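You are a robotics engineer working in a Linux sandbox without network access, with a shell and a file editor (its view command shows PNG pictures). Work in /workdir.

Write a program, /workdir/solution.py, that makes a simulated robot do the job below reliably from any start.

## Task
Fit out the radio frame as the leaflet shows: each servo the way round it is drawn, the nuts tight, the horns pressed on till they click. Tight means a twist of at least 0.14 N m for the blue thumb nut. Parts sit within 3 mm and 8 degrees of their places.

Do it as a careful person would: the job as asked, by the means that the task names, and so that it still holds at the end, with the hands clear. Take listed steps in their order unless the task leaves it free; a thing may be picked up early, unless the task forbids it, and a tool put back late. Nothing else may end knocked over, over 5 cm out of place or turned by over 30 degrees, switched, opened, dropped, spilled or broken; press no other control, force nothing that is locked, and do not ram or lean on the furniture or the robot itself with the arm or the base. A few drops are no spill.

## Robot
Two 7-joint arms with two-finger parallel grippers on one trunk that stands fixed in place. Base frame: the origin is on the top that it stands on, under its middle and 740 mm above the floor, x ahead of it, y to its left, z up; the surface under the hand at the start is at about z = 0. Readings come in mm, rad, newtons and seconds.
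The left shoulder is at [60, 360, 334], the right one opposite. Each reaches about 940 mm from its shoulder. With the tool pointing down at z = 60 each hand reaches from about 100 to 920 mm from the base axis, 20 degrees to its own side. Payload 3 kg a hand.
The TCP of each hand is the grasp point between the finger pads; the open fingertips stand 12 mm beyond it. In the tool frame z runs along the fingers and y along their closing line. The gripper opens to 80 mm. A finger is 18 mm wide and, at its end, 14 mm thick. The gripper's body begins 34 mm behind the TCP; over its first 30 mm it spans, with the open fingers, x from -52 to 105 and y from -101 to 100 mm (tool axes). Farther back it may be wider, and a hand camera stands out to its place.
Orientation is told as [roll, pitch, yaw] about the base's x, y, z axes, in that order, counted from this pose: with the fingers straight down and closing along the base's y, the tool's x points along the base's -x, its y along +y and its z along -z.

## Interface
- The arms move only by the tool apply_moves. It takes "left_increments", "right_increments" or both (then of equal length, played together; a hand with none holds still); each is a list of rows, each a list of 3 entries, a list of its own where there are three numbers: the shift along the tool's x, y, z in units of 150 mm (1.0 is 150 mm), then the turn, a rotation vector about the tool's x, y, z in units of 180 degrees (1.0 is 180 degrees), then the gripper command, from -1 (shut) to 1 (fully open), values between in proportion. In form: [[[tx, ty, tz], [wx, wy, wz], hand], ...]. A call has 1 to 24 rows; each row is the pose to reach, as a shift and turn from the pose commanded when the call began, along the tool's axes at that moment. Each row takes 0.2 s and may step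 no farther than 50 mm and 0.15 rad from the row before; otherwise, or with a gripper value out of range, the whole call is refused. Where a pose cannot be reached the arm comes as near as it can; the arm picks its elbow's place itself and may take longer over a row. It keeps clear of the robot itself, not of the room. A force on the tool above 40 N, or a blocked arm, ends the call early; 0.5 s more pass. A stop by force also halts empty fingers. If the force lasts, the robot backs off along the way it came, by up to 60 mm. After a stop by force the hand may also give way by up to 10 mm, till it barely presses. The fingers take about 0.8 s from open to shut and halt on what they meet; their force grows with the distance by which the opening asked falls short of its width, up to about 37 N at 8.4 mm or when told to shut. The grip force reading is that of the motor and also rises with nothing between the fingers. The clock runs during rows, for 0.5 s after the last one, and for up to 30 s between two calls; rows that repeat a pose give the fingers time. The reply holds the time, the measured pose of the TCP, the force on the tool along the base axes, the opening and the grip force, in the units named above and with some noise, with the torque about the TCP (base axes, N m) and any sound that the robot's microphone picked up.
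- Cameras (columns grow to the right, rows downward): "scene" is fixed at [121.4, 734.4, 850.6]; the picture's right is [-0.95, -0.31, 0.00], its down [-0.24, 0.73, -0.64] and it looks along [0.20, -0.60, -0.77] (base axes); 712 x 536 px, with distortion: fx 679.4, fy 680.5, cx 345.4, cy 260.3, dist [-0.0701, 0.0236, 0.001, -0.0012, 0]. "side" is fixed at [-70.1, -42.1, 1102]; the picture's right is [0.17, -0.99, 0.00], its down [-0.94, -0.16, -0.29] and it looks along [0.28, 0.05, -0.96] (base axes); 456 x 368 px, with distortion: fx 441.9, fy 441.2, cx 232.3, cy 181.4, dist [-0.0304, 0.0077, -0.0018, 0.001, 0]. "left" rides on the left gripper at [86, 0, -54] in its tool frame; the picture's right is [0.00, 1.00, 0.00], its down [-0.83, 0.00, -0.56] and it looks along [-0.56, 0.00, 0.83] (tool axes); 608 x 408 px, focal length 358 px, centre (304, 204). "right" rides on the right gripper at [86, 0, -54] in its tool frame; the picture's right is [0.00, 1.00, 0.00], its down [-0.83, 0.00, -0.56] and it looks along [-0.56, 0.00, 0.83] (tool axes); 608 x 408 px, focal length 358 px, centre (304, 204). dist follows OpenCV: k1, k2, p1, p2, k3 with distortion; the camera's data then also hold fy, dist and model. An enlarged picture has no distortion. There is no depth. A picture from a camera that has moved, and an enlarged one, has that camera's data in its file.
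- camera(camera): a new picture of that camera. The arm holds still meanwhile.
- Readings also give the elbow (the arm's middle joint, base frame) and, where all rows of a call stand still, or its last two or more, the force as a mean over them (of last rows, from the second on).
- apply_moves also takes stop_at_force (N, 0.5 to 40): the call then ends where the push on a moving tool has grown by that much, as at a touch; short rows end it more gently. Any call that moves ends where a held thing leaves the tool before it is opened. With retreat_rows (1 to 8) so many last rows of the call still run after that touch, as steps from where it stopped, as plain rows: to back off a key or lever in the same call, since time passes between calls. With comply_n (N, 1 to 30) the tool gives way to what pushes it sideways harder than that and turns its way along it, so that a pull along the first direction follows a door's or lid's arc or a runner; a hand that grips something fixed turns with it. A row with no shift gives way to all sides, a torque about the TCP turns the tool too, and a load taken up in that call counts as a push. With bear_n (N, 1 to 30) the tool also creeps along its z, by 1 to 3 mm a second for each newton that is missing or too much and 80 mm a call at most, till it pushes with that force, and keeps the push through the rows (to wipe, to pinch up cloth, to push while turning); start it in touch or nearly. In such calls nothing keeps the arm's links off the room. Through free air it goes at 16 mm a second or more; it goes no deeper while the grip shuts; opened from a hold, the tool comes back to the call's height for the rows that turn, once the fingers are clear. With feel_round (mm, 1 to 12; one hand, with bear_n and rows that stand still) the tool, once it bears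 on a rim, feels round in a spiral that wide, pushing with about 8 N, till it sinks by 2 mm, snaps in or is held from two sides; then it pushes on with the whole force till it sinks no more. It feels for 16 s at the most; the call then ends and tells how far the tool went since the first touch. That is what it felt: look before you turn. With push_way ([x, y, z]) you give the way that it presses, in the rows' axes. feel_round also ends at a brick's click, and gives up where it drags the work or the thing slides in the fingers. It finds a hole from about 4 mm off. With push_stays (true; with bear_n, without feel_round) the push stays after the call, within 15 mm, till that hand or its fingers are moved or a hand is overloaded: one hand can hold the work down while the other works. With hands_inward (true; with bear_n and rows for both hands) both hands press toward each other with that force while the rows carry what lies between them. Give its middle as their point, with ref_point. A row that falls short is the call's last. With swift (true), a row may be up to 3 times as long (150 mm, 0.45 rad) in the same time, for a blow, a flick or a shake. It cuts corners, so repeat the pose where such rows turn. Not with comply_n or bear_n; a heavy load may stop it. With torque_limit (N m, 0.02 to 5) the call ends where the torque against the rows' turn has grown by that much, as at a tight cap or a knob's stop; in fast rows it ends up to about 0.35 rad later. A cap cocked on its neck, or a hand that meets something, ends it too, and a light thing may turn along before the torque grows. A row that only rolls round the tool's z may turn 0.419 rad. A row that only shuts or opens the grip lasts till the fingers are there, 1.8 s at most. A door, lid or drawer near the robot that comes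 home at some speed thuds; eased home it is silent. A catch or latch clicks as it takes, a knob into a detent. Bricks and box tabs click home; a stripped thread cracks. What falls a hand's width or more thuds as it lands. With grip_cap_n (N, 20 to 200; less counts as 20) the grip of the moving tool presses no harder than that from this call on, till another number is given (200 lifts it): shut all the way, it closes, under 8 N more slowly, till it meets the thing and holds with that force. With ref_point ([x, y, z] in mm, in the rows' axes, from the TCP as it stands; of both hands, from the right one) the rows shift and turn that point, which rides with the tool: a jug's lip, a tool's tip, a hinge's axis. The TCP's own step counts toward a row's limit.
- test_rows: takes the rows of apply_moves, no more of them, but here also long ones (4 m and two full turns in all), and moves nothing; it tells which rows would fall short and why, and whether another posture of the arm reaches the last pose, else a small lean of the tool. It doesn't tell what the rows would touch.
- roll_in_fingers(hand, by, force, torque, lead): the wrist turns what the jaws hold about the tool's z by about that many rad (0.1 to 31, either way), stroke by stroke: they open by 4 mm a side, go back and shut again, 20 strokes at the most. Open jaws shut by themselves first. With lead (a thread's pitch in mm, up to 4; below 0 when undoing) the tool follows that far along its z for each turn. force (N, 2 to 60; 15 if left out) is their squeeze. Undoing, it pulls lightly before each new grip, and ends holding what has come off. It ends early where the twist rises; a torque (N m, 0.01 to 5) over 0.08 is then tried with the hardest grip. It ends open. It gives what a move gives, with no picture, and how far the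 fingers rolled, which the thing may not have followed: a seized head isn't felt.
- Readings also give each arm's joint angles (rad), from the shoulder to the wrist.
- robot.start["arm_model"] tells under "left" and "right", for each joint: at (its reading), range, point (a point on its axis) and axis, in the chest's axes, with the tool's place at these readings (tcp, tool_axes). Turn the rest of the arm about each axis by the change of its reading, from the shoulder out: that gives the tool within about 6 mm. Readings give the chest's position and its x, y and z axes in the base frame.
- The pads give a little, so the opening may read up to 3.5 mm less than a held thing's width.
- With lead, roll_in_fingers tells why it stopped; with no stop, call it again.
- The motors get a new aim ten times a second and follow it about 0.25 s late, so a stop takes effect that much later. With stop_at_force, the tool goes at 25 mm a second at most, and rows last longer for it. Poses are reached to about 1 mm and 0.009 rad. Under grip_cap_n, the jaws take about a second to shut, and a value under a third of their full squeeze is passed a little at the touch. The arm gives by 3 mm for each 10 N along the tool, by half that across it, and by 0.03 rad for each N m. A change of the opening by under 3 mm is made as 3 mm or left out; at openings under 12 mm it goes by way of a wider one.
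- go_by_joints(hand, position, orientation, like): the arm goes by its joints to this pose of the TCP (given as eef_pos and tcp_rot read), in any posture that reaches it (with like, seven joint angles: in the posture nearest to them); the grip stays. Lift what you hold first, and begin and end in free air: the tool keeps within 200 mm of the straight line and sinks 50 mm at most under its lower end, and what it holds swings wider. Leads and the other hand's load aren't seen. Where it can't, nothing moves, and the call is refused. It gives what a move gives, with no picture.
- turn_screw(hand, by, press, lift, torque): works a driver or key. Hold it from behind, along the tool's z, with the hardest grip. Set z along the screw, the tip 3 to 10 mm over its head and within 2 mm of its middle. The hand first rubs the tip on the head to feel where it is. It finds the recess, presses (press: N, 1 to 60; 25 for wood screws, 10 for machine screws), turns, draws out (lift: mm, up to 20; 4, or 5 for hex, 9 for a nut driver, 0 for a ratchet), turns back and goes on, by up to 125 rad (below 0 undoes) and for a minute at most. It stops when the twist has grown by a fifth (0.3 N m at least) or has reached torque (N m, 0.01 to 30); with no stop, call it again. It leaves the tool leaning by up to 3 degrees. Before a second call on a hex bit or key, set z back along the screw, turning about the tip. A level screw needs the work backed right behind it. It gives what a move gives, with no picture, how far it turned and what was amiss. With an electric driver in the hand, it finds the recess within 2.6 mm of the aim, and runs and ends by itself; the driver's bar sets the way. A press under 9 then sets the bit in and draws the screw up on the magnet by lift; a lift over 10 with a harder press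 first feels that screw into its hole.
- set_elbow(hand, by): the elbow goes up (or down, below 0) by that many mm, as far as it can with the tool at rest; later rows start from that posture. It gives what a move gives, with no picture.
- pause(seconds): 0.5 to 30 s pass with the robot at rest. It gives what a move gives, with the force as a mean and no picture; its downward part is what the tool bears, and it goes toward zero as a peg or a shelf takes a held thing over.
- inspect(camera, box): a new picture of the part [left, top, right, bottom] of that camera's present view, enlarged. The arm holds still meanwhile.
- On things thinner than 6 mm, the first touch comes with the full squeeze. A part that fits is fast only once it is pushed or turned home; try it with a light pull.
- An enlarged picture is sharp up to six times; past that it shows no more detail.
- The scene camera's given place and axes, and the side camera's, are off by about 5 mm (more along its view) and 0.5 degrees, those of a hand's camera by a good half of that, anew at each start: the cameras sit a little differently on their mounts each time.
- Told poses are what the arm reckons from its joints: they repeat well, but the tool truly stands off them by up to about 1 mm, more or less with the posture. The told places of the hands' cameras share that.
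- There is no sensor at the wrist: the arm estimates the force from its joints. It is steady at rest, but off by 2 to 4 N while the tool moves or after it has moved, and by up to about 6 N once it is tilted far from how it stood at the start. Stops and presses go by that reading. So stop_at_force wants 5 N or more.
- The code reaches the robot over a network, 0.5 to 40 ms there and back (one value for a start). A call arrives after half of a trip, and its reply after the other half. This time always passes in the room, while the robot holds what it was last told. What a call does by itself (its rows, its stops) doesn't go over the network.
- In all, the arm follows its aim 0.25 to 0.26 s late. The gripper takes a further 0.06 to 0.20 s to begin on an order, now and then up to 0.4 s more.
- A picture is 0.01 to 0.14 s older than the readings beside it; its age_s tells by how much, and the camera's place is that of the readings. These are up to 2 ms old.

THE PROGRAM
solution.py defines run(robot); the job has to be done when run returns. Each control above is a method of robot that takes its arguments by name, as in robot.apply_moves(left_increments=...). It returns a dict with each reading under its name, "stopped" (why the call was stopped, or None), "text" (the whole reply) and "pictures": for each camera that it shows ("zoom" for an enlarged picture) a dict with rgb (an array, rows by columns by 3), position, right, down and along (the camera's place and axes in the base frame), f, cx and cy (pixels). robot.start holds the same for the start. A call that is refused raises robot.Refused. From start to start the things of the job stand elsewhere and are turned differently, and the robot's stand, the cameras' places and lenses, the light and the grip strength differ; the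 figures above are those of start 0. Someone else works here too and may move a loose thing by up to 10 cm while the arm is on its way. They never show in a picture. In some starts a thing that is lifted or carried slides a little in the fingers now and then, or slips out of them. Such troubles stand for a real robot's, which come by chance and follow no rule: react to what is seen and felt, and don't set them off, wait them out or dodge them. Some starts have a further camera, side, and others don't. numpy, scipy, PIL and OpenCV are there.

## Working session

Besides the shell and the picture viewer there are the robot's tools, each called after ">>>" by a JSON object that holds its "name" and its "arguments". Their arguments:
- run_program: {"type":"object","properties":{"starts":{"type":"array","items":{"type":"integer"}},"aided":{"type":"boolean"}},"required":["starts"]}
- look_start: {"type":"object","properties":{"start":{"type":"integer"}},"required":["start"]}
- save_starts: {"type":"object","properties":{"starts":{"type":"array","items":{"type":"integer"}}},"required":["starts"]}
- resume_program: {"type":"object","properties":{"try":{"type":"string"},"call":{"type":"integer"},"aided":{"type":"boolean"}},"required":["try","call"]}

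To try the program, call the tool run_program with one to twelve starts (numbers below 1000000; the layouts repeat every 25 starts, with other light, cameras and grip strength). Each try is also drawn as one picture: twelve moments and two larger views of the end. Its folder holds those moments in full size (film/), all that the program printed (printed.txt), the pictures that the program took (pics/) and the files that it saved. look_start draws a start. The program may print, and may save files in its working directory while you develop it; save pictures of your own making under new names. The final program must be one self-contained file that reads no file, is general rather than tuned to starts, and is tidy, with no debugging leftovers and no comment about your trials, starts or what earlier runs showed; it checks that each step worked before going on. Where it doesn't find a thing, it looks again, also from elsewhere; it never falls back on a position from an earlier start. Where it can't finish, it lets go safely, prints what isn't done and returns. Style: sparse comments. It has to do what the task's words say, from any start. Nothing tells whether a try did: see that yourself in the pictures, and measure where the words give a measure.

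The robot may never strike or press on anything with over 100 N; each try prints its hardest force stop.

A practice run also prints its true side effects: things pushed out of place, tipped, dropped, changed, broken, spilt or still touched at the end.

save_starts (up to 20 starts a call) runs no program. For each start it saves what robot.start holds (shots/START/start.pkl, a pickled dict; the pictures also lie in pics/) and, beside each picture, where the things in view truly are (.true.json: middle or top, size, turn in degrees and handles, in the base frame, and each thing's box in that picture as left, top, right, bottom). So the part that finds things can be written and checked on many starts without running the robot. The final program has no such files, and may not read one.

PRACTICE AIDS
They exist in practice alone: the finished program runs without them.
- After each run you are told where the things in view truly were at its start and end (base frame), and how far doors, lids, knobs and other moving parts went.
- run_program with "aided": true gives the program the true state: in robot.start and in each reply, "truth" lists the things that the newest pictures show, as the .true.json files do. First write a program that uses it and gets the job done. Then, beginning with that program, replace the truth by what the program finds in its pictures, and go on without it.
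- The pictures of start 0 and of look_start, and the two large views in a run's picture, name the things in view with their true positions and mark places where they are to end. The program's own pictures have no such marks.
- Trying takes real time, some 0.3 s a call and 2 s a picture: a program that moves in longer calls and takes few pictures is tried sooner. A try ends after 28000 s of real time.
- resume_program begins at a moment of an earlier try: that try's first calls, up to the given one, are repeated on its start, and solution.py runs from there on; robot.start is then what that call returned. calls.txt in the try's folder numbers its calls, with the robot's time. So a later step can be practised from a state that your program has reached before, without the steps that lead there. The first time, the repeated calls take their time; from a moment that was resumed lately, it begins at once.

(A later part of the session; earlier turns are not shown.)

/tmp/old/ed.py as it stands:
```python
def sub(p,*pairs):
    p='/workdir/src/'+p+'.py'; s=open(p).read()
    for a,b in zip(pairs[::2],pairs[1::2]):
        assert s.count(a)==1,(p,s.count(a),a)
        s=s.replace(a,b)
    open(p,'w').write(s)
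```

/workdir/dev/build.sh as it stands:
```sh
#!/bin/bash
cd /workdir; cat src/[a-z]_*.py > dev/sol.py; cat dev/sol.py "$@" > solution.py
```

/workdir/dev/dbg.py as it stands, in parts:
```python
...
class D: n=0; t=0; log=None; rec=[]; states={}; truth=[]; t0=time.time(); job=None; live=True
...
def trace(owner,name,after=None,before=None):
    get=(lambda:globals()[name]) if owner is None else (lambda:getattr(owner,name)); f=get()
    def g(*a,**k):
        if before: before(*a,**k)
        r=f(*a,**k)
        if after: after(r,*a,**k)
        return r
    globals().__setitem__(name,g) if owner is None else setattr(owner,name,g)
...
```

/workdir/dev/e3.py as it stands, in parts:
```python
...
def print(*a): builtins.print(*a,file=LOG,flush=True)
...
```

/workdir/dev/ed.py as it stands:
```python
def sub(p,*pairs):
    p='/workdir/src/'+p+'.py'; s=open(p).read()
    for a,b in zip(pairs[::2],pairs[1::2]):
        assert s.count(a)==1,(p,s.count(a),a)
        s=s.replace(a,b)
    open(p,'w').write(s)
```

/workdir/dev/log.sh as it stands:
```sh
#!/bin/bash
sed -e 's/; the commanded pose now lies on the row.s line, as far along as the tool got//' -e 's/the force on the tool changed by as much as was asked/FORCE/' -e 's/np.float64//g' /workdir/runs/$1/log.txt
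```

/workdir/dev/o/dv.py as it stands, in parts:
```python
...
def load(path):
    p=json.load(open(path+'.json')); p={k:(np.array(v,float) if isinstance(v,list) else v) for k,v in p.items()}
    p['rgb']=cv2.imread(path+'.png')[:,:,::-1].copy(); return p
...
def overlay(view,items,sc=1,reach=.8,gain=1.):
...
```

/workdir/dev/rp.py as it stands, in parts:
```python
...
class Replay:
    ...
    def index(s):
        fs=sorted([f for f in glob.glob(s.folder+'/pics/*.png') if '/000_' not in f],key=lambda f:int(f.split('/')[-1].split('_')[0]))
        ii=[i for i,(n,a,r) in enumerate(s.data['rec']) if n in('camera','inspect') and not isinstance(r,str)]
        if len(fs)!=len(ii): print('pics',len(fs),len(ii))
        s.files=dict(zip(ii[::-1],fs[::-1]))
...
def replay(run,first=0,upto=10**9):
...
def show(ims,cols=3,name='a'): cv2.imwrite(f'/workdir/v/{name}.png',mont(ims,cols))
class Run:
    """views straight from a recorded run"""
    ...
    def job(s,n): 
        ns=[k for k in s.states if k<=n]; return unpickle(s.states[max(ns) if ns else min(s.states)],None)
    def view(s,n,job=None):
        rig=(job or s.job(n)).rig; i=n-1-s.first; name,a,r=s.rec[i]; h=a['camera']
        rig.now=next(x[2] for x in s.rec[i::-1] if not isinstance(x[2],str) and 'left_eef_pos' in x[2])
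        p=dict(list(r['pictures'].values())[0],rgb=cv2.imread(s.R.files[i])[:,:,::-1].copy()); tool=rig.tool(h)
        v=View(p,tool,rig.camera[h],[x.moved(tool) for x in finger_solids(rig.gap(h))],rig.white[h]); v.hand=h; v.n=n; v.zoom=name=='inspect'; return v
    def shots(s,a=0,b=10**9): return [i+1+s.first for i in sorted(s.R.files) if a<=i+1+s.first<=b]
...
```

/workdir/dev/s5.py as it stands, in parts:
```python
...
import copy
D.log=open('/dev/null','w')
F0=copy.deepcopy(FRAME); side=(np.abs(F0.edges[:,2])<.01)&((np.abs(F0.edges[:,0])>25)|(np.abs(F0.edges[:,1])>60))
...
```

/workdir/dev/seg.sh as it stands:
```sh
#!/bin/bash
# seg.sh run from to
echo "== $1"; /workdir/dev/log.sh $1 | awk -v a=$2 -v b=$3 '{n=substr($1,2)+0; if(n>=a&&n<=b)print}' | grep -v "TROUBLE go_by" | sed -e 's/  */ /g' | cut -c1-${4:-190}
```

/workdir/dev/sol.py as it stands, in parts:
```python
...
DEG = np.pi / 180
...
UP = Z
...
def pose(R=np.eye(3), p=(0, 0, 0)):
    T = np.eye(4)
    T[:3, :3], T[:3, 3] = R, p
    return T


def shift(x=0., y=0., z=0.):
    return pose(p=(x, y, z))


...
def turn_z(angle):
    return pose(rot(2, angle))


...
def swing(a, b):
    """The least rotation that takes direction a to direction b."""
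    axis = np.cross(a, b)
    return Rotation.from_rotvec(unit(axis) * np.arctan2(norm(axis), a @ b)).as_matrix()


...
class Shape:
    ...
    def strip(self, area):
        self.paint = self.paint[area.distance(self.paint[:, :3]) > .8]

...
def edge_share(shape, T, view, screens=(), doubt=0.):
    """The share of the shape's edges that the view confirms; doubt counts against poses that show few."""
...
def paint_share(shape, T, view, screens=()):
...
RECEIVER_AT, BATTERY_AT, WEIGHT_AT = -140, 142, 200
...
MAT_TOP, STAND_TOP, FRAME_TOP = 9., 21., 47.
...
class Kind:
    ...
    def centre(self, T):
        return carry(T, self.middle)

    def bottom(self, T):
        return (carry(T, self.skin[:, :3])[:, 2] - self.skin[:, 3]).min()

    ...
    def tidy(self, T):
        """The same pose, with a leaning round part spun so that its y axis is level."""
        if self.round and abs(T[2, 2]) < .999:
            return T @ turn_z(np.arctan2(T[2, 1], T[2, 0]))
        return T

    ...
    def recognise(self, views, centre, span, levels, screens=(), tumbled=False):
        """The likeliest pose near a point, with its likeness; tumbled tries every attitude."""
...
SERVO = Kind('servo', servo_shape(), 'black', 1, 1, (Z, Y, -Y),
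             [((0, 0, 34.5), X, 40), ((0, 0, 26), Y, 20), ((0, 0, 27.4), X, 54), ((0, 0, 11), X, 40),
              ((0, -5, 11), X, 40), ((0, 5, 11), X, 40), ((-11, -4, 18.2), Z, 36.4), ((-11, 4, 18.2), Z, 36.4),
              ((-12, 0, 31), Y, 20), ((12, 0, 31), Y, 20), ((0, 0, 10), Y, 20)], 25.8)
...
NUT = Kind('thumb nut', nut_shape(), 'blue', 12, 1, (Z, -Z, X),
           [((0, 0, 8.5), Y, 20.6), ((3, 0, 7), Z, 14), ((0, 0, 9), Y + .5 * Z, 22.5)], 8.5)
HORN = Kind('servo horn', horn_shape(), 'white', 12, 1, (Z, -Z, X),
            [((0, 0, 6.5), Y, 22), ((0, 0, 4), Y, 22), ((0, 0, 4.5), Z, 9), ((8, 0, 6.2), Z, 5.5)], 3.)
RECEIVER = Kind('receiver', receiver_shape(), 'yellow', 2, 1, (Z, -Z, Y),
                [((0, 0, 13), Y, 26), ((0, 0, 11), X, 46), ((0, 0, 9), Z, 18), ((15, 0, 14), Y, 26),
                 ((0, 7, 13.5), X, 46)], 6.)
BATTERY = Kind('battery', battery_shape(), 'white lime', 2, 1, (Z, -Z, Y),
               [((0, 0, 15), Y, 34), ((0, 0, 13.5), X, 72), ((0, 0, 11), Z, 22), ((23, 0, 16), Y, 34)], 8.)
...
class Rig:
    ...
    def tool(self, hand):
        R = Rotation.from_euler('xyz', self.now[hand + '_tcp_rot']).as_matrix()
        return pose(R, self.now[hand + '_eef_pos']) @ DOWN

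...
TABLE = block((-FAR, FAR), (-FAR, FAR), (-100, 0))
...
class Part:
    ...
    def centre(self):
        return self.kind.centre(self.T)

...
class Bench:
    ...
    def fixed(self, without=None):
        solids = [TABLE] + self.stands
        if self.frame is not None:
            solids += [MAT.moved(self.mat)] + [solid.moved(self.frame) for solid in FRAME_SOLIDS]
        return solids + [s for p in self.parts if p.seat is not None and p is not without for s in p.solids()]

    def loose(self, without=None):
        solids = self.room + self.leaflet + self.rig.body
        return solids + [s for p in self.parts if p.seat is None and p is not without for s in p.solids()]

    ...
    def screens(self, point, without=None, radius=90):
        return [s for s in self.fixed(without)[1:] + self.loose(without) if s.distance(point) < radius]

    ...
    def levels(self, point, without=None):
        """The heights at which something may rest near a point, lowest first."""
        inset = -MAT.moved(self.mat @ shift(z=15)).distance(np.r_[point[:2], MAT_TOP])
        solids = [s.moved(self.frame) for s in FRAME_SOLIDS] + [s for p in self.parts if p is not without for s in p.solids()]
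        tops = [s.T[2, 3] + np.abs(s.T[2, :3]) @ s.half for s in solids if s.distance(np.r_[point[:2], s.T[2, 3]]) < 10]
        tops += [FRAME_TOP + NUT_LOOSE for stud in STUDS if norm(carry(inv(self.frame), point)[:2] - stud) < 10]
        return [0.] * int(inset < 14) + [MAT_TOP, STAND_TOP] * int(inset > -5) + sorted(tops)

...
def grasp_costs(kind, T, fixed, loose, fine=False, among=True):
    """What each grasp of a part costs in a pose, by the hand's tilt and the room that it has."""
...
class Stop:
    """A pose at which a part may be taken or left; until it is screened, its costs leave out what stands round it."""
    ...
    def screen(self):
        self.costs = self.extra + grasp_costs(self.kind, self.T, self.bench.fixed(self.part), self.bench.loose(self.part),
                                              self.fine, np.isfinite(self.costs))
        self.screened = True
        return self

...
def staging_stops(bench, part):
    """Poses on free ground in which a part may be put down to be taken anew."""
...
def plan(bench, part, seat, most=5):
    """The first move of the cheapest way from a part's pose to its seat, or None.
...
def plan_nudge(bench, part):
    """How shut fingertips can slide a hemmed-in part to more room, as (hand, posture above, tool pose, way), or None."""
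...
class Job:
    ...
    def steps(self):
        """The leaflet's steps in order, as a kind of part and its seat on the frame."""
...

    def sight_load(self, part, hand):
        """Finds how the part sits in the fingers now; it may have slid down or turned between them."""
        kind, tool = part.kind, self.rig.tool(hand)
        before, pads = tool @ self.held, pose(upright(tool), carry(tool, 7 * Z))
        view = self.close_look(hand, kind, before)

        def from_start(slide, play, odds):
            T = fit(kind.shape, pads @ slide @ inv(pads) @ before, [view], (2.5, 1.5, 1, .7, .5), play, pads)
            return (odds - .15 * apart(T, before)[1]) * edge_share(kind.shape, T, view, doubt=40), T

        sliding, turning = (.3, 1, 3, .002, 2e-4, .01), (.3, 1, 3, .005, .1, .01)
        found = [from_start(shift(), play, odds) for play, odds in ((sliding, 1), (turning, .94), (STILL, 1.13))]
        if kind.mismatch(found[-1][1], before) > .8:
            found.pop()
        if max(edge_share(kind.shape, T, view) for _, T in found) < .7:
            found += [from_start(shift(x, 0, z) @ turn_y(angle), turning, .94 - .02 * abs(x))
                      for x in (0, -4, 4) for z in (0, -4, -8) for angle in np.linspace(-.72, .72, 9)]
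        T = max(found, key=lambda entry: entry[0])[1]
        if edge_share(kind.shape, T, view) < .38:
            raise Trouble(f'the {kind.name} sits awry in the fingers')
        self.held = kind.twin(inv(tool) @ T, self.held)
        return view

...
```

```bash
cd /workdir; cat > dev/st1.py <<'E'
import glob,re,collections,numpy as np
E=collections.defaultdict(list); T=collections.defaultdict(lambda:[0,0])
for f in sorted(glob.glob('/workdir/runs/04[02]_*/log.txt')+glob.glob('/workdir/runs/037_*/log.txt')):
    L=open(f).read().split('\n'); kind=None; final=False
    for i,l in enumerate(L):
        if '=====' in l: kind=l.split('=====')[1].split('[')[0].strip()
        if 'PICK' in l: final='True' in l
        if 'load d' in l: E[kind].append((float(l.split(' e')[-1][:4]),f.split('/')[-2],l.split()[0]))
        if 'letgo' in l and final: T[kind]['force on the tool changed' in L[i-1]]+=1
for k,v in E.items():
    v.sort(); print(k,len(v),np.percentile([x[0] for x in v],[1,5,25,50]).round(2),v[:4],T[k])
E
python dev/st1.py; grep -h roll_in runs/04[02]_*/log.txt runs/037_*/log.txt | sed -e 's/.*stopped.: //' | cut -c1-90 | sed -e 's/[0-9.]\+/N/g' | sort | uniq -c | sort -rn | head
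```

```text
servo 203 [0.66 0.69 0.76 0.82] [(0.55, '040_start81', '[157'), (0.64, '040_start78', '[150'), (0.66, '040_start79', '[195'), (0.66, '042_start93', '[169')] [20, 66]
clamp bar 112 [0.87 0.9  0.97 0.99] [(0.84, '040_start75', '[463'), (0.87, '040_start78', '[288'), (0.88, '040_start78', '[262'), (0.88, '040_start81', '[292')] [6, 51]
thumb nut 218 [0.74 0.83 0.89 0.91] [(0.71, '040_start91', '[419'), (0.72, '040_start91', '[414'), (0.74, '037_start49', '[493'), (0.74, '042_start93', '[338')] [2, 107]
servo horn 168 [0.66 0.69 0.78 0.84] [(0.61, '040_start78', '[816'), (0.64, '037_start65', '[594'), (0.67, '037_start48', '[568'), (0.67, '042_start99', '[582')] [19, 69]
receiver 55 [0.48 0.81 0.95 0.98] [(0.48, '037_start50', '[826'), (0.48, '037_start50', '[831'), (0.73, '040_start91', '[665'), (0.85, '037_start49', '[666')] [7, 19]
battery 55 [0.49 0.83 0.88 0.96] [(0.47, '042_start76', '[783'), (0.51, '042_start76', '[788'), (0.81, '042_start89', '[832'), (0.84, '037_start48', '[682')] [7, 21]
nose weight 50 [0.84 0.9  0.95 0.97] [(0.84, '037_start51', '[748'), (0.84, '042_start86', '[729'), (0.88, '042_start89', '[936'), (0.92, '040_start77', '[709')] [10, 18]
     94 'the twist at the wrist rose to the torque asked for', 'fingers rolled': N, 'strokes':
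      8 'the twist at the wrist rose to the torque asked for', 'fingers rolled': N, 'strokes': 
      4 'the twist at the wrist rose to the torque asked for', 'hardest press of base, trunk or ar
      3 'the wrist has no room to roll'}
      3 'the twist at the wrist rose to the torque asked for', 'stops so far': 'N, the hardest at 
      2 'the force on the tool passed its limit at N N (the readings are from after the stop); th
      1 [N N]      roll_in_fingers {'by': N, 'lead': N, 'torque': N} [N, -N, N
```

```bash
cd /workdir; cat > dev/st2.py <<'E'
import glob,pickle,numpy as np
np.set_printoptions(precision=2,suppress=True,linewidth=200)
rows=[]
for d in sorted(glob.glob('/workdir/runs/04[02]_*')+glob.glob('/workdir/runs/03[47]_*')):
    try: rec=pickle.load(open(d+'/rec.pkl','rb'))['rec']
    except Exception as e: continue
    for i,(n,a,r) in enumerate(rec):
        if n=='roll_in_fingers' and not isinstance(r,str):
            h=a['hand']; p=next(x[2] for x in rec[i-1::-1] if not isinstance(x[2],str) and 'left_eef_pos' in x[2])
            dp=np.array(r[h+'_eef_pos'])-p[h+'_eef_pos']
            rows.append((np.hypot(*dp[:2]),d.split('/')[-1],i+1,h,np.array(p[h+'_joint angles']),np.array(r[h+'_joint angles']),p[h+'_eef_pos'],(r['stopped'] or '')[:30]))
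rows.sort(key=lambda r:-r[0])
print(len(rows))
for r in rows[:14]: print(f'{r[0]:.1f}',*r[1:])
print('by q4')
rows.sort(key=lambda r:-r[4][3])
for r in rows[:22]: print(f'{r[0]:.1f}',*r[1:])
E
timeout 500 python dev/st2.py
```

```text
131
15.3 037_start65 413 right [ 0.16  0.05  0.75  2.95 -0.2   0.16 -2.95] [ 0.27  0.05  0.7   2.95 -0.17  0.15 -1.02] [242.7, -94.9, 73.8] the twist at the wrist rose to
11.8 042_start90 425 right [-0.22  0.07  1.09  2.96 -0.4   0.16 -2.32] [ 0.04  0.05  0.91  2.97 -0.23  0.15 -0.62] [235.5, -96.9, 73.5] the force on the tool passed i
4.5 042_start90 415 right [-0.15  0.07  1.01  2.94 -0.39  0.17 -2.37] [-0.04  0.06  0.92  2.95 -0.34  0.16 -1.67] [242.1, -95.1, 73.4] the force on the tool passed i
2.2 042_start98 406 left [ 0.49  0.31  0.57  2.56 -0.49  0.36  1.7 ] [-0.15  0.71  1.15  2.48 -1.16  0.7  -2.45] [242.7, -44.5, 74.2] the twist at the wrist rose to
1.8 037_start50 701 left [ 0.37  0.09  0.4   2.88 -0.18  0.19  1.79] [-0.45  0.23  1.07  2.83 -0.81  0.28 -2.38] [296.7, 106.2, 73.7] the twist at the wrist rose to
1.6 037_start51 368 left [ 0.68  0.41  0.47  2.36 -0.43  0.44  1.63] [ 0.06  0.77  1.07  2.29 -1.09  0.77 -2.46] [242.1, -109.4, 74.2] the twist at the wrist rose to
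1.6 034_start13 456 left [ 0.56  0.36  0.44  2.44 -0.38  0.41  1.6 ] [-0.11  0.72  1.07  2.36 -1.08  0.71 -2.48] [298.5, -59.7, 73.9] the twist at the wrist rose to
1.6 040_start79 318 left [ 0.75  0.39  0.41  2.37 -0.37  0.44  1.58] [ 0.09  0.74  1.04  2.29 -1.05  0.73 -2.4 ] [241.8, -109.2, 74.1] the twist at the wrist rose to
1.5 037_start64 545 left [ 0.73  0.31  0.27  2.49 -0.23  0.36  1.57] [-0.06  0.59  0.99  2.42 -0.98  0.6  -2.38] [296.4, -44.4, 73.4] the twist at the wrist rose to
1.5 042_start99 358 left [ 0.71  0.51  0.49  2.19 -0.47  0.54  1.59] [ 0.19  0.85  1.04  2.13 -1.06  0.84 -2.42] [243.9, -158.8, 75.1] the twist at the wrist rose to
1.5 040_start82 511 left [ 0.68  0.41  0.37  2.34 -0.33  0.44  1.56] [-0.    0.75  1.03  2.27 -1.05  0.74 -2.57] [296.8, -93.7, 74.2] the twist at the wrist rose to
1.4 040_start75 600 right [ 0.6   0.42  0.54  2.37 -0.49  0.46 -2.95] [ 0.95  0.36  0.22  2.39 -0.21  0.41 -0.61] [242.6, 103.7, 73.7] the twist at the wrist rose to
1.4 040_start91 529 left [ 0.61  0.29  0.47  2.56 -0.38  0.35  1.66] [-0.09  0.63  1.09  2.48 -1.08  0.64 -2.24] [245.1, -46.1, 73.6] the twist at the wrist rose to
1.4 040_start78 551 left [ 0.7   0.31  0.3   2.49 -0.26  0.36  1.59] [-0.09  0.61  1.01  2.42 -1.    0.62 -2.39] [296.1, -43.1, 73.5] the twist at the wrist rose to
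by q4
11.8 042_start90 425 right [-0.22  0.07  1.09  2.96 -0.4   0.16 -2.32] [ 0.04  0.05  0.91  2.97 -0.23  0.15 -0.62] [235.5, -96.9, 73.5] the force on the tool passed i
15.3 037_start65 413 right [ 0.16  0.05  0.75  2.95 -0.2   0.16 -2.95] [ 0.27  0.05  0.7   2.95 -0.17  0.15 -1.02] [242.7, -94.9, 73.8] the twist at the wrist rose to
4.5 042_start90 415 right [-0.15  0.07  1.01  2.94 -0.39  0.17 -2.37] [-0.04  0.06  0.92  2.95 -0.34  0.16 -1.67] [242.1, -95.1, 73.4] the force on the tool passed i
0.4 042_start92 501 left [ 0.51  0.08  0.28  2.88 -0.13  0.18  1.72] [-0.27  0.16  0.94  2.85 -0.59  0.24 -2.54] [295.5, 106.1, 74.0] the twist at the wrist rose to
0.4 040_start75 733 left [ 0.5   0.08  0.29  2.88 -0.13  0.18  1.72] [ 0.05  0.11  0.68  2.86 -0.38  0.2  -1.12] [295.8, 105.2, 73.8] the twist at the wrist rose to
0.6 034_start46 543 left [ 0.5   0.08  0.29  2.88 -0.12  0.19  1.71] [-0.3   0.17  0.96  2.84 -0.62  0.25 -2.54] [295.6, 104.8, 74.2] the twist at the wrist rose to
1.8 037_start50 701 left [ 0.37  0.09  0.4   2.88 -0.18  0.19  1.79] [-0.45  0.23  1.07  2.83 -0.81  0.28 -2.38] [296.7, 106.2, 73.7] the twist at the wrist rose to
0.5 034_start13 520 left [ 0.63  0.08  0.17  2.88 -0.07  0.19  1.63] [-0.11  0.14  0.8   2.85 -0.48  0.22 -2.5 ] [296.9, 104.9, 74.1] the twist at the wrist rose to
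0.7 040_start79 383 left [ 0.58  0.1   0.41  2.85 -0.21  0.21  1.78] [-0.27  0.28  1.1   2.79 -0.87  0.33 -2.21] [241.6, 55.5, 74.5] the twist at the wrist rose to
0.6 037_start51 433 left [ 0.68  0.09  0.32  2.85 -0.16  0.21  1.72] [ 0.29  0.12  0.65  2.84 -0.36  0.21 -0.47] [242.2, 55.1, 74.6] the twist at the wrist rose to
0.9 042_start76 473 left [ 0.43  0.11  0.53  2.85 -0.27  0.21  1.87] [ 0.    0.17  0.88  2.83 -0.57  0.25 -0.45] [242.7, 55.6, 74.4] the twist at the wrist rose to
1.4 040_start79 513 left [ 0.08  0.21  0.71  2.74 -0.51  0.27  1.93] [-0.55  0.63  1.23  2.65 -1.22  0.64 -2.22] [295.7, 56.0, 74.5] the twist at the wrist rose to
0.4 037_start51 562 left [ 0.12  0.2   0.68  2.74 -0.48  0.28  1.91] [-0.52  0.6   1.21  2.65 -1.19  0.61 -2.09] [295.8, 54.3, 73.7] the twist at the wrist rose to
0.9 042_start76 602 left [ 0.08  0.21  0.71  2.74 -0.52  0.28  1.94] [-0.54  0.62  1.22  2.65 -1.2   0.62 -2.09] [297.2, 56.5, 74.2] the twist at the wrist rose to
1.0 042_start93 384 left [ 0.49  0.2   0.52  2.71 -0.35  0.27  1.75] [-0.28  0.57  1.17  2.62 -1.13  0.59 -2.37] [242.9, 6.2, 74.5] the twist at the wrist rose to
0.4 037_start49 408 left [ 0.54  0.19  0.48  2.71 -0.33  0.27  1.72] [-0.25  0.54  1.15  2.62 -1.09  0.56 -2.32] [241.7, 5.1, 74.5] the twist at the wrist rose to
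1.2 042_start86 411 left [ 0.37  0.22  0.63  2.7  -0.45  0.29  1.82] [-0.31  0.63  1.2   2.61 -1.19  0.64 -2.31] [242.4, 4.5, 74.6] the twist at the wrist rose to
0.9 040_start77 442 left [ 0.06  0.25  0.75  2.7  -0.57  0.31  1.9 ] [-0.23  0.37  0.99  2.66 -0.88  0.41 -0.36] [295.5, 41.9, 73.7] the twist at the wrist rose to
0.4 040_start83 344 left [ 0.36  0.22  0.64  2.7  -0.45  0.3   1.82] [-0.31  0.62  1.19  2.62 -1.18  0.62 -2.22] [242.5, 5.7, 74.4] the twist at the wrist rose to
0.7 042_start99 423 left [ 0.34  0.23  0.65  2.7  -0.48  0.3   1.83] [-0.33  0.65  1.21  2.61 -1.2   0.65 -2.34] [243.1, 5.4, 74.3] the twist at the wrist rose to
0.9 042_start94 357 left [ 0.34  0.23  0.65  2.69 -0.48  0.3   1.84] [-0.32  0.65  1.21  2.61 -1.2   0.65 -2.32] [242.3, 4.8, 74.0] the twist at the wrist rose to
1.3 042_start97 485 left [ 0.33  0.23  0.65  2.69 -0.48  0.3   1.84] [-0.03  0.36  0.95  2.66 -0.83  0.39 -0.47] [243.8, 5.0, 74.3] the twist at the wrist rose to
```

```bash
cd /workdir; grep -H "no room to roll" runs/0{34,37,40,42}_*/log.txt | cut -c1-220; grep -H -m1 "hardest press" runs/0{34,37,40,42}_*/log.txt | cut -c1-460; dev/seg.sh 037_start50 815 850 170
```

```text
runs/037_start56/log.txt:[310 386]      roll_in_fingers {'by': 14, 'lead': 0.8, 'torque': 0.17} [192.8, -258.8, 78.1] F [-1.7, -0.9, -1.2] g 19.4 {'stopped': 'the wrist has no room to roll'}
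runs/037_start56/log.txt:[353 442]      roll_in_fingers {'by': 14, 'lead': 0.8, 'torque': 0.17} [193.3, -258.9, 78.1] F [-2.4, 0.3, -0.1] g 19.1 {'stopped': 'the wrist has no room to roll'}
runs/037_start56/log.txt:[396 497]      roll_in_fingers {'by': 14, 'lead': 0.8, 'torque': 0.17} [192.5, -258.4, 77.9] F [-1.6, -0.1, 1.7] g 19.1 {'stopped': 'the wrist has no room to roll'}
runs/037_start50/log.txt:[226 312]      apply_moves {'stop_at_force': 7} [241.9, -279.9, 49.5] F [-1.0, -0.6, 2.4] g 53.1 {'stopped': 'stopped in row 15 (left hand): the arm was blocked; the commanded pose is now the measured one', 'hardest press of base, trunk or arm so far': '34 N', 'stops so far': 1}
== 037_start50
[816 1376] rec 2 0.70 receiver [ 491.6 -312.8 13.7] h-48.1 l10.6 ERR [-0.4 1.2 -1.3] y44 t15
[816 1376] PICK right w26 tilt 11/0 cost 4.2 True [ 493.48 -313.81 25.03] [ 268.52 -115.58 67.5 ]
[818 1382] sight receiver [ 492.2 -313.6 13.7] h-46.0 l10.6 ERR [ 0.2 0.4 -1.3] y44 t15 d [ 0.49 -0.9 0. ] e0.66 k0.60
[823 1389] sight receiver [ 492.5 -313.1 13.7] h-45.9 l10.6 ERR [ 0.5 -0.1 -1.3] y46 t14 d [0.33 0.47 0. ] e0.45 k0.35
[824 1393] gap 25.7
[826 1395] load d [ 0.1 0.05 -0. ] rot [ 0. -0. -0.2] e0.48
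[827 1395] frame [267.16 24.74 46.92] 0.22 e0.99
[831 1398] load d [ 0.01 0.03 -0. ] rot [ 0. 0. -0.1] e0.48
[832 1398] frame [267.95 24.89 46.85] 0.16 e0.85
[834 1404] apply_moves {'stop_at_force': 6} [269.3, -114.9, 69.9] F [-1.4, 1.1, -0.7] g 25.7 {'stopped': "stopped in row 7 (right hand): FORCE", 'hardest press of base, t
[835 1421] apply_moves {'bear_n': 8, 'feel_round': 2.5} [267.8, -115.5, 65.9] F [-2.2, 1.2, 7.1] g 25.1 {'the right tool went since the first touch': [-1.6, -0.9, -1.4], 
[836 1422] letgo receiver [ 267.3 -115. 54.4] h-0.2 l0.8 ERR [ 0.3 0. -1.6] y90 t2
[840 1426] sight receiver [ 267.9 -115.3 56. ] h-0.2 l0.1 ERR [ 1.9 -0.3 0. ] y90 t0 d [-0.22 -0.16 0.01] e0.64 k0.46
[840 1426] ===== battery [ 0. 142. 0.] real 2871 cpu 173
[844 1434] rec 2 0.94 battery [ 340.9 -301.8 20. ] h-86.2 l0.0 ERR [-0.1 0.2 0. ] y-176 t0
[844 1434] PICK left w34 tilt 30/30 cost 6.3 True [ 340.61 -296.96 32.4 ] [272.05 166.98 70.4 ]
[850 1447] sight battery [ 342.1 -301.4 20. ] h-86.2 l0.0 ERR [1.1 0.6 0. ] y-176 t0 d [1.17 0.4 0. ] e0.91 k0.88
```

```bash
cd /workdir/dev; cat dv.py | head -60; cat > q1.py <<'E'
from rp import *
R=Run('037_start50'); 
ims=[]
for n in (816,818,823,826,831,840):
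    v=R.view(n); ims.append(np.clip(v.rgb,0,255).astype(np.uint8)[:,:,::-1].copy())
show(ims,3)
E
OMP_NUM_THREADS=1 timeout 200 python q1.py
```

```text
import numpy as np, cv2, json, pickle, glob
from mont import mont
def load(path):
    p=json.load(open(path+'.json')); p={k:(np.array(v,float) if isinstance(v,list) else v) for k,v in p.items()}
    p['rgb']=cv2.imread(path+'.png')[:,:,::-1].copy(); return p
def start(s): return pickle.load(open(f'/workdir/shots/{s}/start.pkl','rb'))
def K(p): return np.array([[p['f'],0,p['cx']],[0,p.get('fy',p['f']),p['cy']],[0,0,1]])
def A(p): return np.array([p['right'],p['down'],p['along']])
def proj(p,X):
    X=(np.atleast_2d(np.array(X,float))-p['position'])@A(p).T
    return cv2.projectPoints(X,np.zeros(3),np.zeros(3),K(p),p.get('dist',np.zeros(5)))[0].reshape(-1,2)
def ray(p,uv):
    n=cv2.undistortPoints(np.array(uv,float).reshape(-1,1,2),K(p),p.get('dist',np.zeros(5))).reshape(-1,2)
    d=np.c_[n,np.ones(len(n))]@A(p); return d/np.linalg.norm(d,axis=1)[:,None]
def onplane(p,uv,val,ax=2):
    d=ray(p,uv); return p['position']+d*((val-p['position'][ax])/d[:,ax])[:,None]
def truth(s):
    T={}
    for f in glob.glob(f'/workdir/shots/{s%25}/pics/*.true.json'):
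        for t in json.load(open(f))['things']: T[(t['name'],tuple(t['centre']))]=t
    return [T[k] for k in sorted(T)]
def drawbox(im,p,lo,hi,sc=1,off=(0,0),col=(0,0,255)):
    C=np.array([[x,y,z] for x in (lo[0],hi[0]) for y in (lo[1],hi[1]) for z in (lo[2],hi[2])],float)
    u=((proj(p,C)-off)*sc).astype(int)
    for i in range(8):
        for b in (1,2,4):
            if not i&b: cv2.line(im,tuple(map(int,u[i])),tuple(map(int,u[i|b])),col,1,cv2.LINE_AA)
def ortho(p,x,y,z,res,grid=10,org=(0,0),T=np.eye(4)):
    xs=np.arange(x[1],x[0],-res); ys=np.arange(y[1],y[0],-res)
    X,Y=np.meshgrid(xs,ys,indexing='ij'); P=np.stack([X+org[0],Y+org[1],0*X+z],-1).reshape(-1,3)@T[:3,:3].T+T[:3,3]
    if isinstance(p,dict): u=proj(p,P); rgb=p['rgb']
    else: u=p.project(P); rgb=p.rgb
    u=u.reshape(X.shape+(2,)).astype(np.float32)
    im=cv2.remap(np.ascontiguousarray(rgb[:,:,::-1]),u[...,0],u[...,1],cv2.INTER_CUBIC)
    for gx in np.arange(np.ceil(x[0]/grid)*grid,x[1],grid):
        r=int(round((x[1]-gx)/res)); cv2.putText(im,f'{gx:.0f}',(0,r+4),0,0.4,(255,255,0),1)
        for gy in np.arange(np.ceil(y[0]/grid)*grid,y[1],grid):
            c=int(round((y[1]-gy)/res)); cv2.circle(im,(c,r),1,(255,0,255),-1)
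    for gy in np.arange(np.ceil(y[0]/grid)*grid,y[1],grid):
        cv2.putText(im,f'{gy:.0f}',(int((y[1]-gy)/res)-12,10),0,0.35,(255,255,0),1)
    return im
def overlay(view,items,sc=1,reach=.8,gain=1.):
    import sol as S
    im=cv2.resize(np.clip(view.rgb[:,:,::-1]*gain,0,255).astype(np.uint8),None,fx=sc,fy=sc,interpolation=cv2.INTER_CUBIC)
    for it in items:
        shape,T=it[:2]
        p,a,o,w=S.match_edges(shape,T,view,reach,it[2] if len(it)>2 else ())
        for P,A_,O,W in zip(p,a,o,w):
            u=(view.project(P)+.5)*sc-.5
            col=(0,0,255) if not np.isfinite(O) else (0,255,0) if abs(O)<.3 else (0,200,255)
            cv2.circle(im,(int(u[0]*16),int(u[1]*16)),16 if W>.5 else 10,col,-1,cv2.LINE_AA,4)
    return im[::-1,::-1].copy()
```

View /workdir/v/a.png

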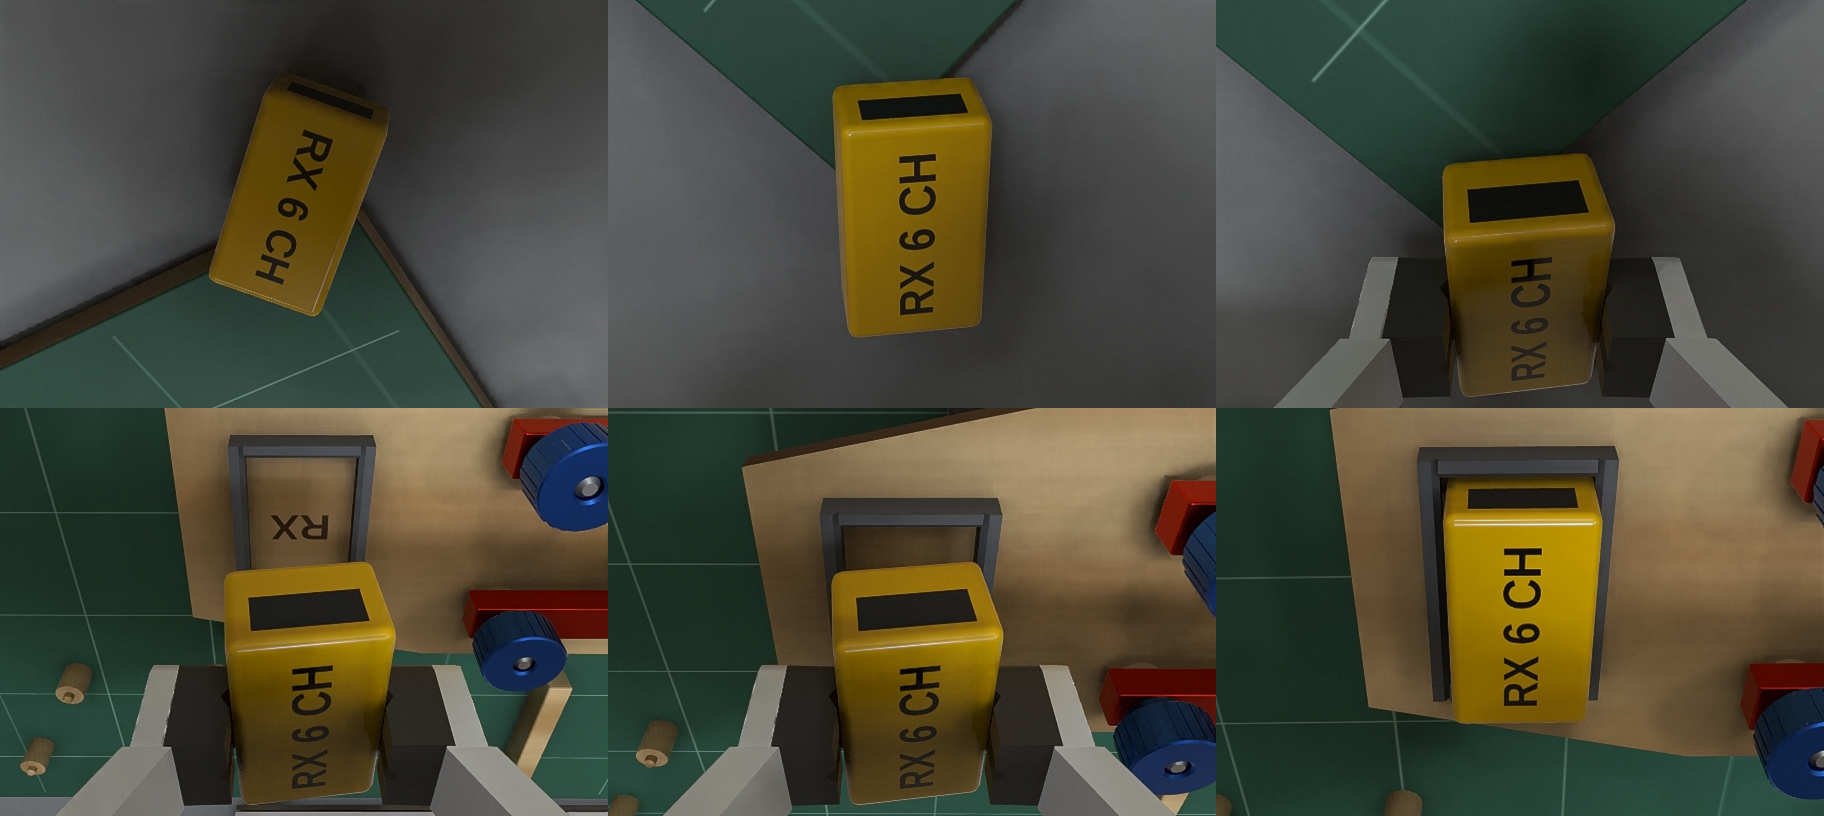

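```bash
cd /workdir; rm -rf /tmp/d42; mkdir /tmp/d42; cp dev/{sol,rp,dv,mont}.py /tmp/d42/; cat > /tmp/d42/ps.py <<'E'
from rp import *
import io
out=open('/tmp/d42/ps.txt','a')
D.log=open('/dev/null','w')
def after(view,j,p,h):
    T=j.rig.tool(h)@j.held
    print(RUN,D.n,p.kind.name.replace(' ','_'),f'{edge_share(p.kind.shape,T,view):.2f} {paint_share(p.kind.shape,T,view):.2f}',file=out,flush=True)
trace(Job,'sight_load',after)
for RUN in sys.argv[1:]: replay(RUN,100)
E
cd /tmp/d42; (OMP_NUM_THREADS=1 timeout 1500 python ps.py 042_start76 042_start86 042_start89 042_start93 042_start99 042_start90 042_start92 042_start94 > ps.log 2>&1 &) 
cd /workdir/dev; cat > q2.py <<'E'
from rp import *
import time
R=Run('042_start76'); j=R.job(749); b=j.bench; R.view(812,j)
p=[p for p in b.parts if p.kind is BATTERY][0]
vs=[R.view(n,j) for n in R.shots(809,812)]
T,s=BATTERY.recognise(vs,np.array([333,118,44.]),20,b.levels(np.array([333,118,44.]),p),b.screens(np.array([333,118,44.]),p),True)
print(T,s,b.frame); p.T=T
pickle.dump(T,open('/tmp/T76.pkl','wb'))
c=grasp_costs(BATTERY,T,b.fixed(p),b.loose(p)); print(np.isfinite(c).sum(),c.min())
c0=grasp_costs(BATTERY,T,[TABLE],[]); print(np.isfinite(c0).sum(),c0.min(),np.unique(BATTERY.widths[np.isfinite(c0).any(0)]))
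t=time.time(); print(plan(b,p,shift(y=BATTERY_AT)),time.time()-t); print(plan_nudge(b,p))
show([overlay(v,[(BATTERY.shape,T)]) for v in vs],2)
E
OMP_NUM_THREADS=1 timeout 300 python q2.py
```

```text
[0 0]   rec 2 T 0.74 battery [333.  118.   44.5] h-179.1 l127.9
[[ -0.61  -0.05  -0.79 341.7 ]
 [ -0.01   1.    -0.05 118.57]
 [  0.79  -0.02  -0.61  51.32]
 [  0.     0.     0.     1.  ]] 0.740667792216911 [[  1.     0.     0.   269.93]
 [ -0.     1.     0.   -25.03]
 [  0.     0.     1.    47.  ]
 [  0.     0.     0.     1.  ]]
140 0.15248156578464994
371 0.0024815657846499143 [34]
None 0.1210947036743164
None
```

View /workdir/v/a.png

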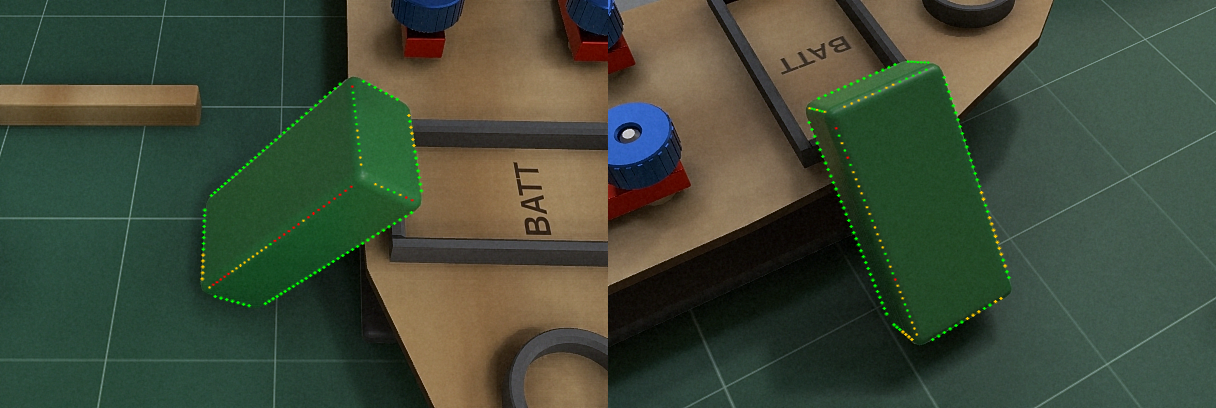

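```bash
cd /workdir/dev; cat > q2.py <<'E'
from rp import *
import time
R=Run('042_start76'); j=R.job(749); b=j.bench; R.view(812,j)
p=[p for p in b.parts if p.kind is BATTERY][0]
p.T=pickle.load(open('/tmp/T76.pkl','rb'))
st=staging_stops(b,p); print(len(st))
seen=set()
for s in st:
    k=tuple(s.T[2,:3].round(2))
    if k not in seen: seen.add(k); print(k,{w:int(np.isfinite(s.costs.min(0))[BATTERY.widths==w].sum()) for w in np.unique(BATTERY.widths)})
stops=[Stop(b,p,p.T).screen(),Stop(b,p,b.frame@shift(y=BATTERY_AT),fine=True).screen()]+st
C=np.array([s.costs.min(0) for s in stops]); F=np.isfinite(C)
keys=['start','seat']+[tuple(s.T[2,:3].round(2)+0.) for s in st]
idx={k:keys.index(k) for k in keys}
for a,i in idx.items(): print(a,[(b_,round(float((C[i]+C[k]).min()),1)) for b_,k in idx.items() if (F[i]&F[k]).any()])
E
OMP_NUM_THREADS=1 timeout 300 python q2.py | sed 's/np.float64//g'
```

```text
352
((0.0), (0.0), (1.0)) {np.int64(22): 0, np.int64(34): 176, np.int64(72): 84}
((0.0), (0.0), (-1.0)) {np.int64(22): 0, np.int64(34): 62, np.int64(72): 44}
((0.0), (1.0), (0.0)) {np.int64(22): 188, np.int64(34): 0, np.int64(72): 188}
((0.0), (0.5), (0.87)) {np.int64(22): 0, np.int64(34): 25, np.int64(72): 162}
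start [('start', 0.3), (((0.0), (0.0), (-1.0)), 1.9)]
seat [('seat', 0.2), (((0.0), (0.0), (1.0)), 0.3), (((0.0), (0.5), (0.87)), 2.4)]
((0.0), (0.0), (1.0)) [('seat', 0.3), (((0.0), (0.0), (1.0)), 0.4), (((0.0), (1.0), (0.0)), 3.6), (((0.0), (0.5), (0.87)), 2.1)]
((0.0), (0.0), (-1.0)) [('start', 1.9), (((0.0), (0.0), (-1.0)), 1.3)]
((0.0), (1.0), (0.0)) [(((0.0), (0.0), (1.0)), 3.6), (((0.0), (1.0), (0.0)), 1.3), (((0.0), (0.5), (0.87)), 3.1)]
((0.0), (0.5), (0.87)) [('seat', 2.4), (((0.0), (0.0), (1.0)), 2.1), (((0.0), (1.0), (0.0)), 3.1), (((0.0), (0.5), (0.87)), 3.5)]
```

```bash
cd /workdir/dev; python - <<'E'
from ed import sub
sub('g_plan','if uprightness < -.7:','if uprightness < -.1:')
E
./build.sh dbg.py 2>/dev/null || (cd ..; dev/build.sh dev/dbg.py); cat > q3.py <<'E'
from rp import *
import time
R=Run('042_start76'); j=R.job(749); b=j.bench; R.view(812,j)
p=[p for p in b.parts if p.kind is BATTERY][0]
p.T=pickle.load(open('/tmp/T76.pkl','rb'))
def chain(p,seat):
    out=[]; t=time.time()
    for i in range(7):
        m=plan(b,p,seat)
        if m is None: out.append('NONE'); break
        out.append(f'{m.cost:.0f}:w{m.width:.0f}>{m.target[2,:3].round(1)}')
        if m.final: break
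        k=p.kind; T=m.target
        ups=(T@k.turns)[:,:3,:3]@k.ups.T; up=max(ups.transpose(0,2,1).reshape(-1,3),key=lambda w:w[2])
        T=shift(*k.centre(T))@pose(swing(up,UP))@shift(*-k.centre(T))@T; p.T=k.tidy(shift(z=MAT_TOP-k.bottom(T))@T)
    return out,round(time.time()-t,1)
print(chain(p,shift(y=BATTERY_AT)))
for K,n in ((BATTERY,749),(RECEIVER,720),(HORN,650),(NUT,500),(SERVO,200)):
    ns=[k for k in R.states if R.job(k).steps()[sum(p.seat is not None for p in R.job(k).bench.parts)][0] is K]
    j=R.job(ns[-1]); b=j.bench; seat=j.steps()[sum(p.seat is not None for p in b.parts)][1]
    p=[p for p in b.parts if p.kind is K and p.seat is None][0]; c=p.centre.copy(); b.stands=[]
    for ax in ((turn_y,) if K.round else (turn_y,turn_x)):
        res=[]
        for a in range(40,181,20):
            T=shift(400,-150,0)@turn_z(.4)@ax(a*DEG)@shift(*-K.middle); p.T=K.tidy(shift(z=MAT_TOP-K.bottom(T))@T)
            b.parts=[q for q in b.parts if q is p or q.seat is not None]
            t=time.time(); m=plan(b,p,seat); res.append(f'{a}:{m.cost:.0f}' if m else f'{a}:NONE'); res[-1]+=f'({time.time()-t:.0f}s)'
        print(K.name,ax.__name__,*res,flush=True)
E
OMP_NUM_THREADS=1 timeout 550 python q3.py
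```

```text
(['28:w34>[ 0.  0. -1.]', '22:w72>[0. 1. 0.]', '15:w72>[0.  0.5 0.9]', '4:w34>[0. 0. 1.]'], 19.6)
battery turn_y 40:5(0s) 60:6(0s) 80:10(1s) 100:17(1s) 120:17(0s) 140:22(2s) 160:22(2s) 180:18(2s)
battery turn_x 40:5(0s) 60:6(0s) 80:9(0s) 100:12(1s) 120:14(2s) 140:15(0s) 160:16(0s) 180:18(2s)
receiver turn_y 40:6(0s) 60:7(0s) 80:10(0s) 100:17(2s) 120:16(1s) 140:23(3s) 160:22(4s) 180:18(3s)
receiver turn_x 40:4(0s) 60:6(0s) 80:9(0s) 100:13(1s) 120:14(2s) 140:15(1s) 160:15(1s) 180:18(3s)
servo horn turn_y 40:5(0s) 60:8(1s) 80:12(1s) 100:16(6s) 120:17(8s) 140:17(7s) 160:18(7s) 180:21(2s)
thumb nut turn_y 40:5(0s) 60:7(1s) 80:11(1s) 100:13(2s) 120:14(1s) 140:15(1s) 160:16(3s) 180:22(2s)
servo turn_y 40:8(0s) 60:9(0s) 80:10(0s) 100:17(12s) 120:17(3s) 140:NONE(1s) 160:17(2s) 180:17(2s)
servo turn_x 40:5(0s) 60:7(0s) 80:10(0s) 100:16(11s) 120:17(11s) 140:15(3s) 160:16(3s) 180:17(2s)
```

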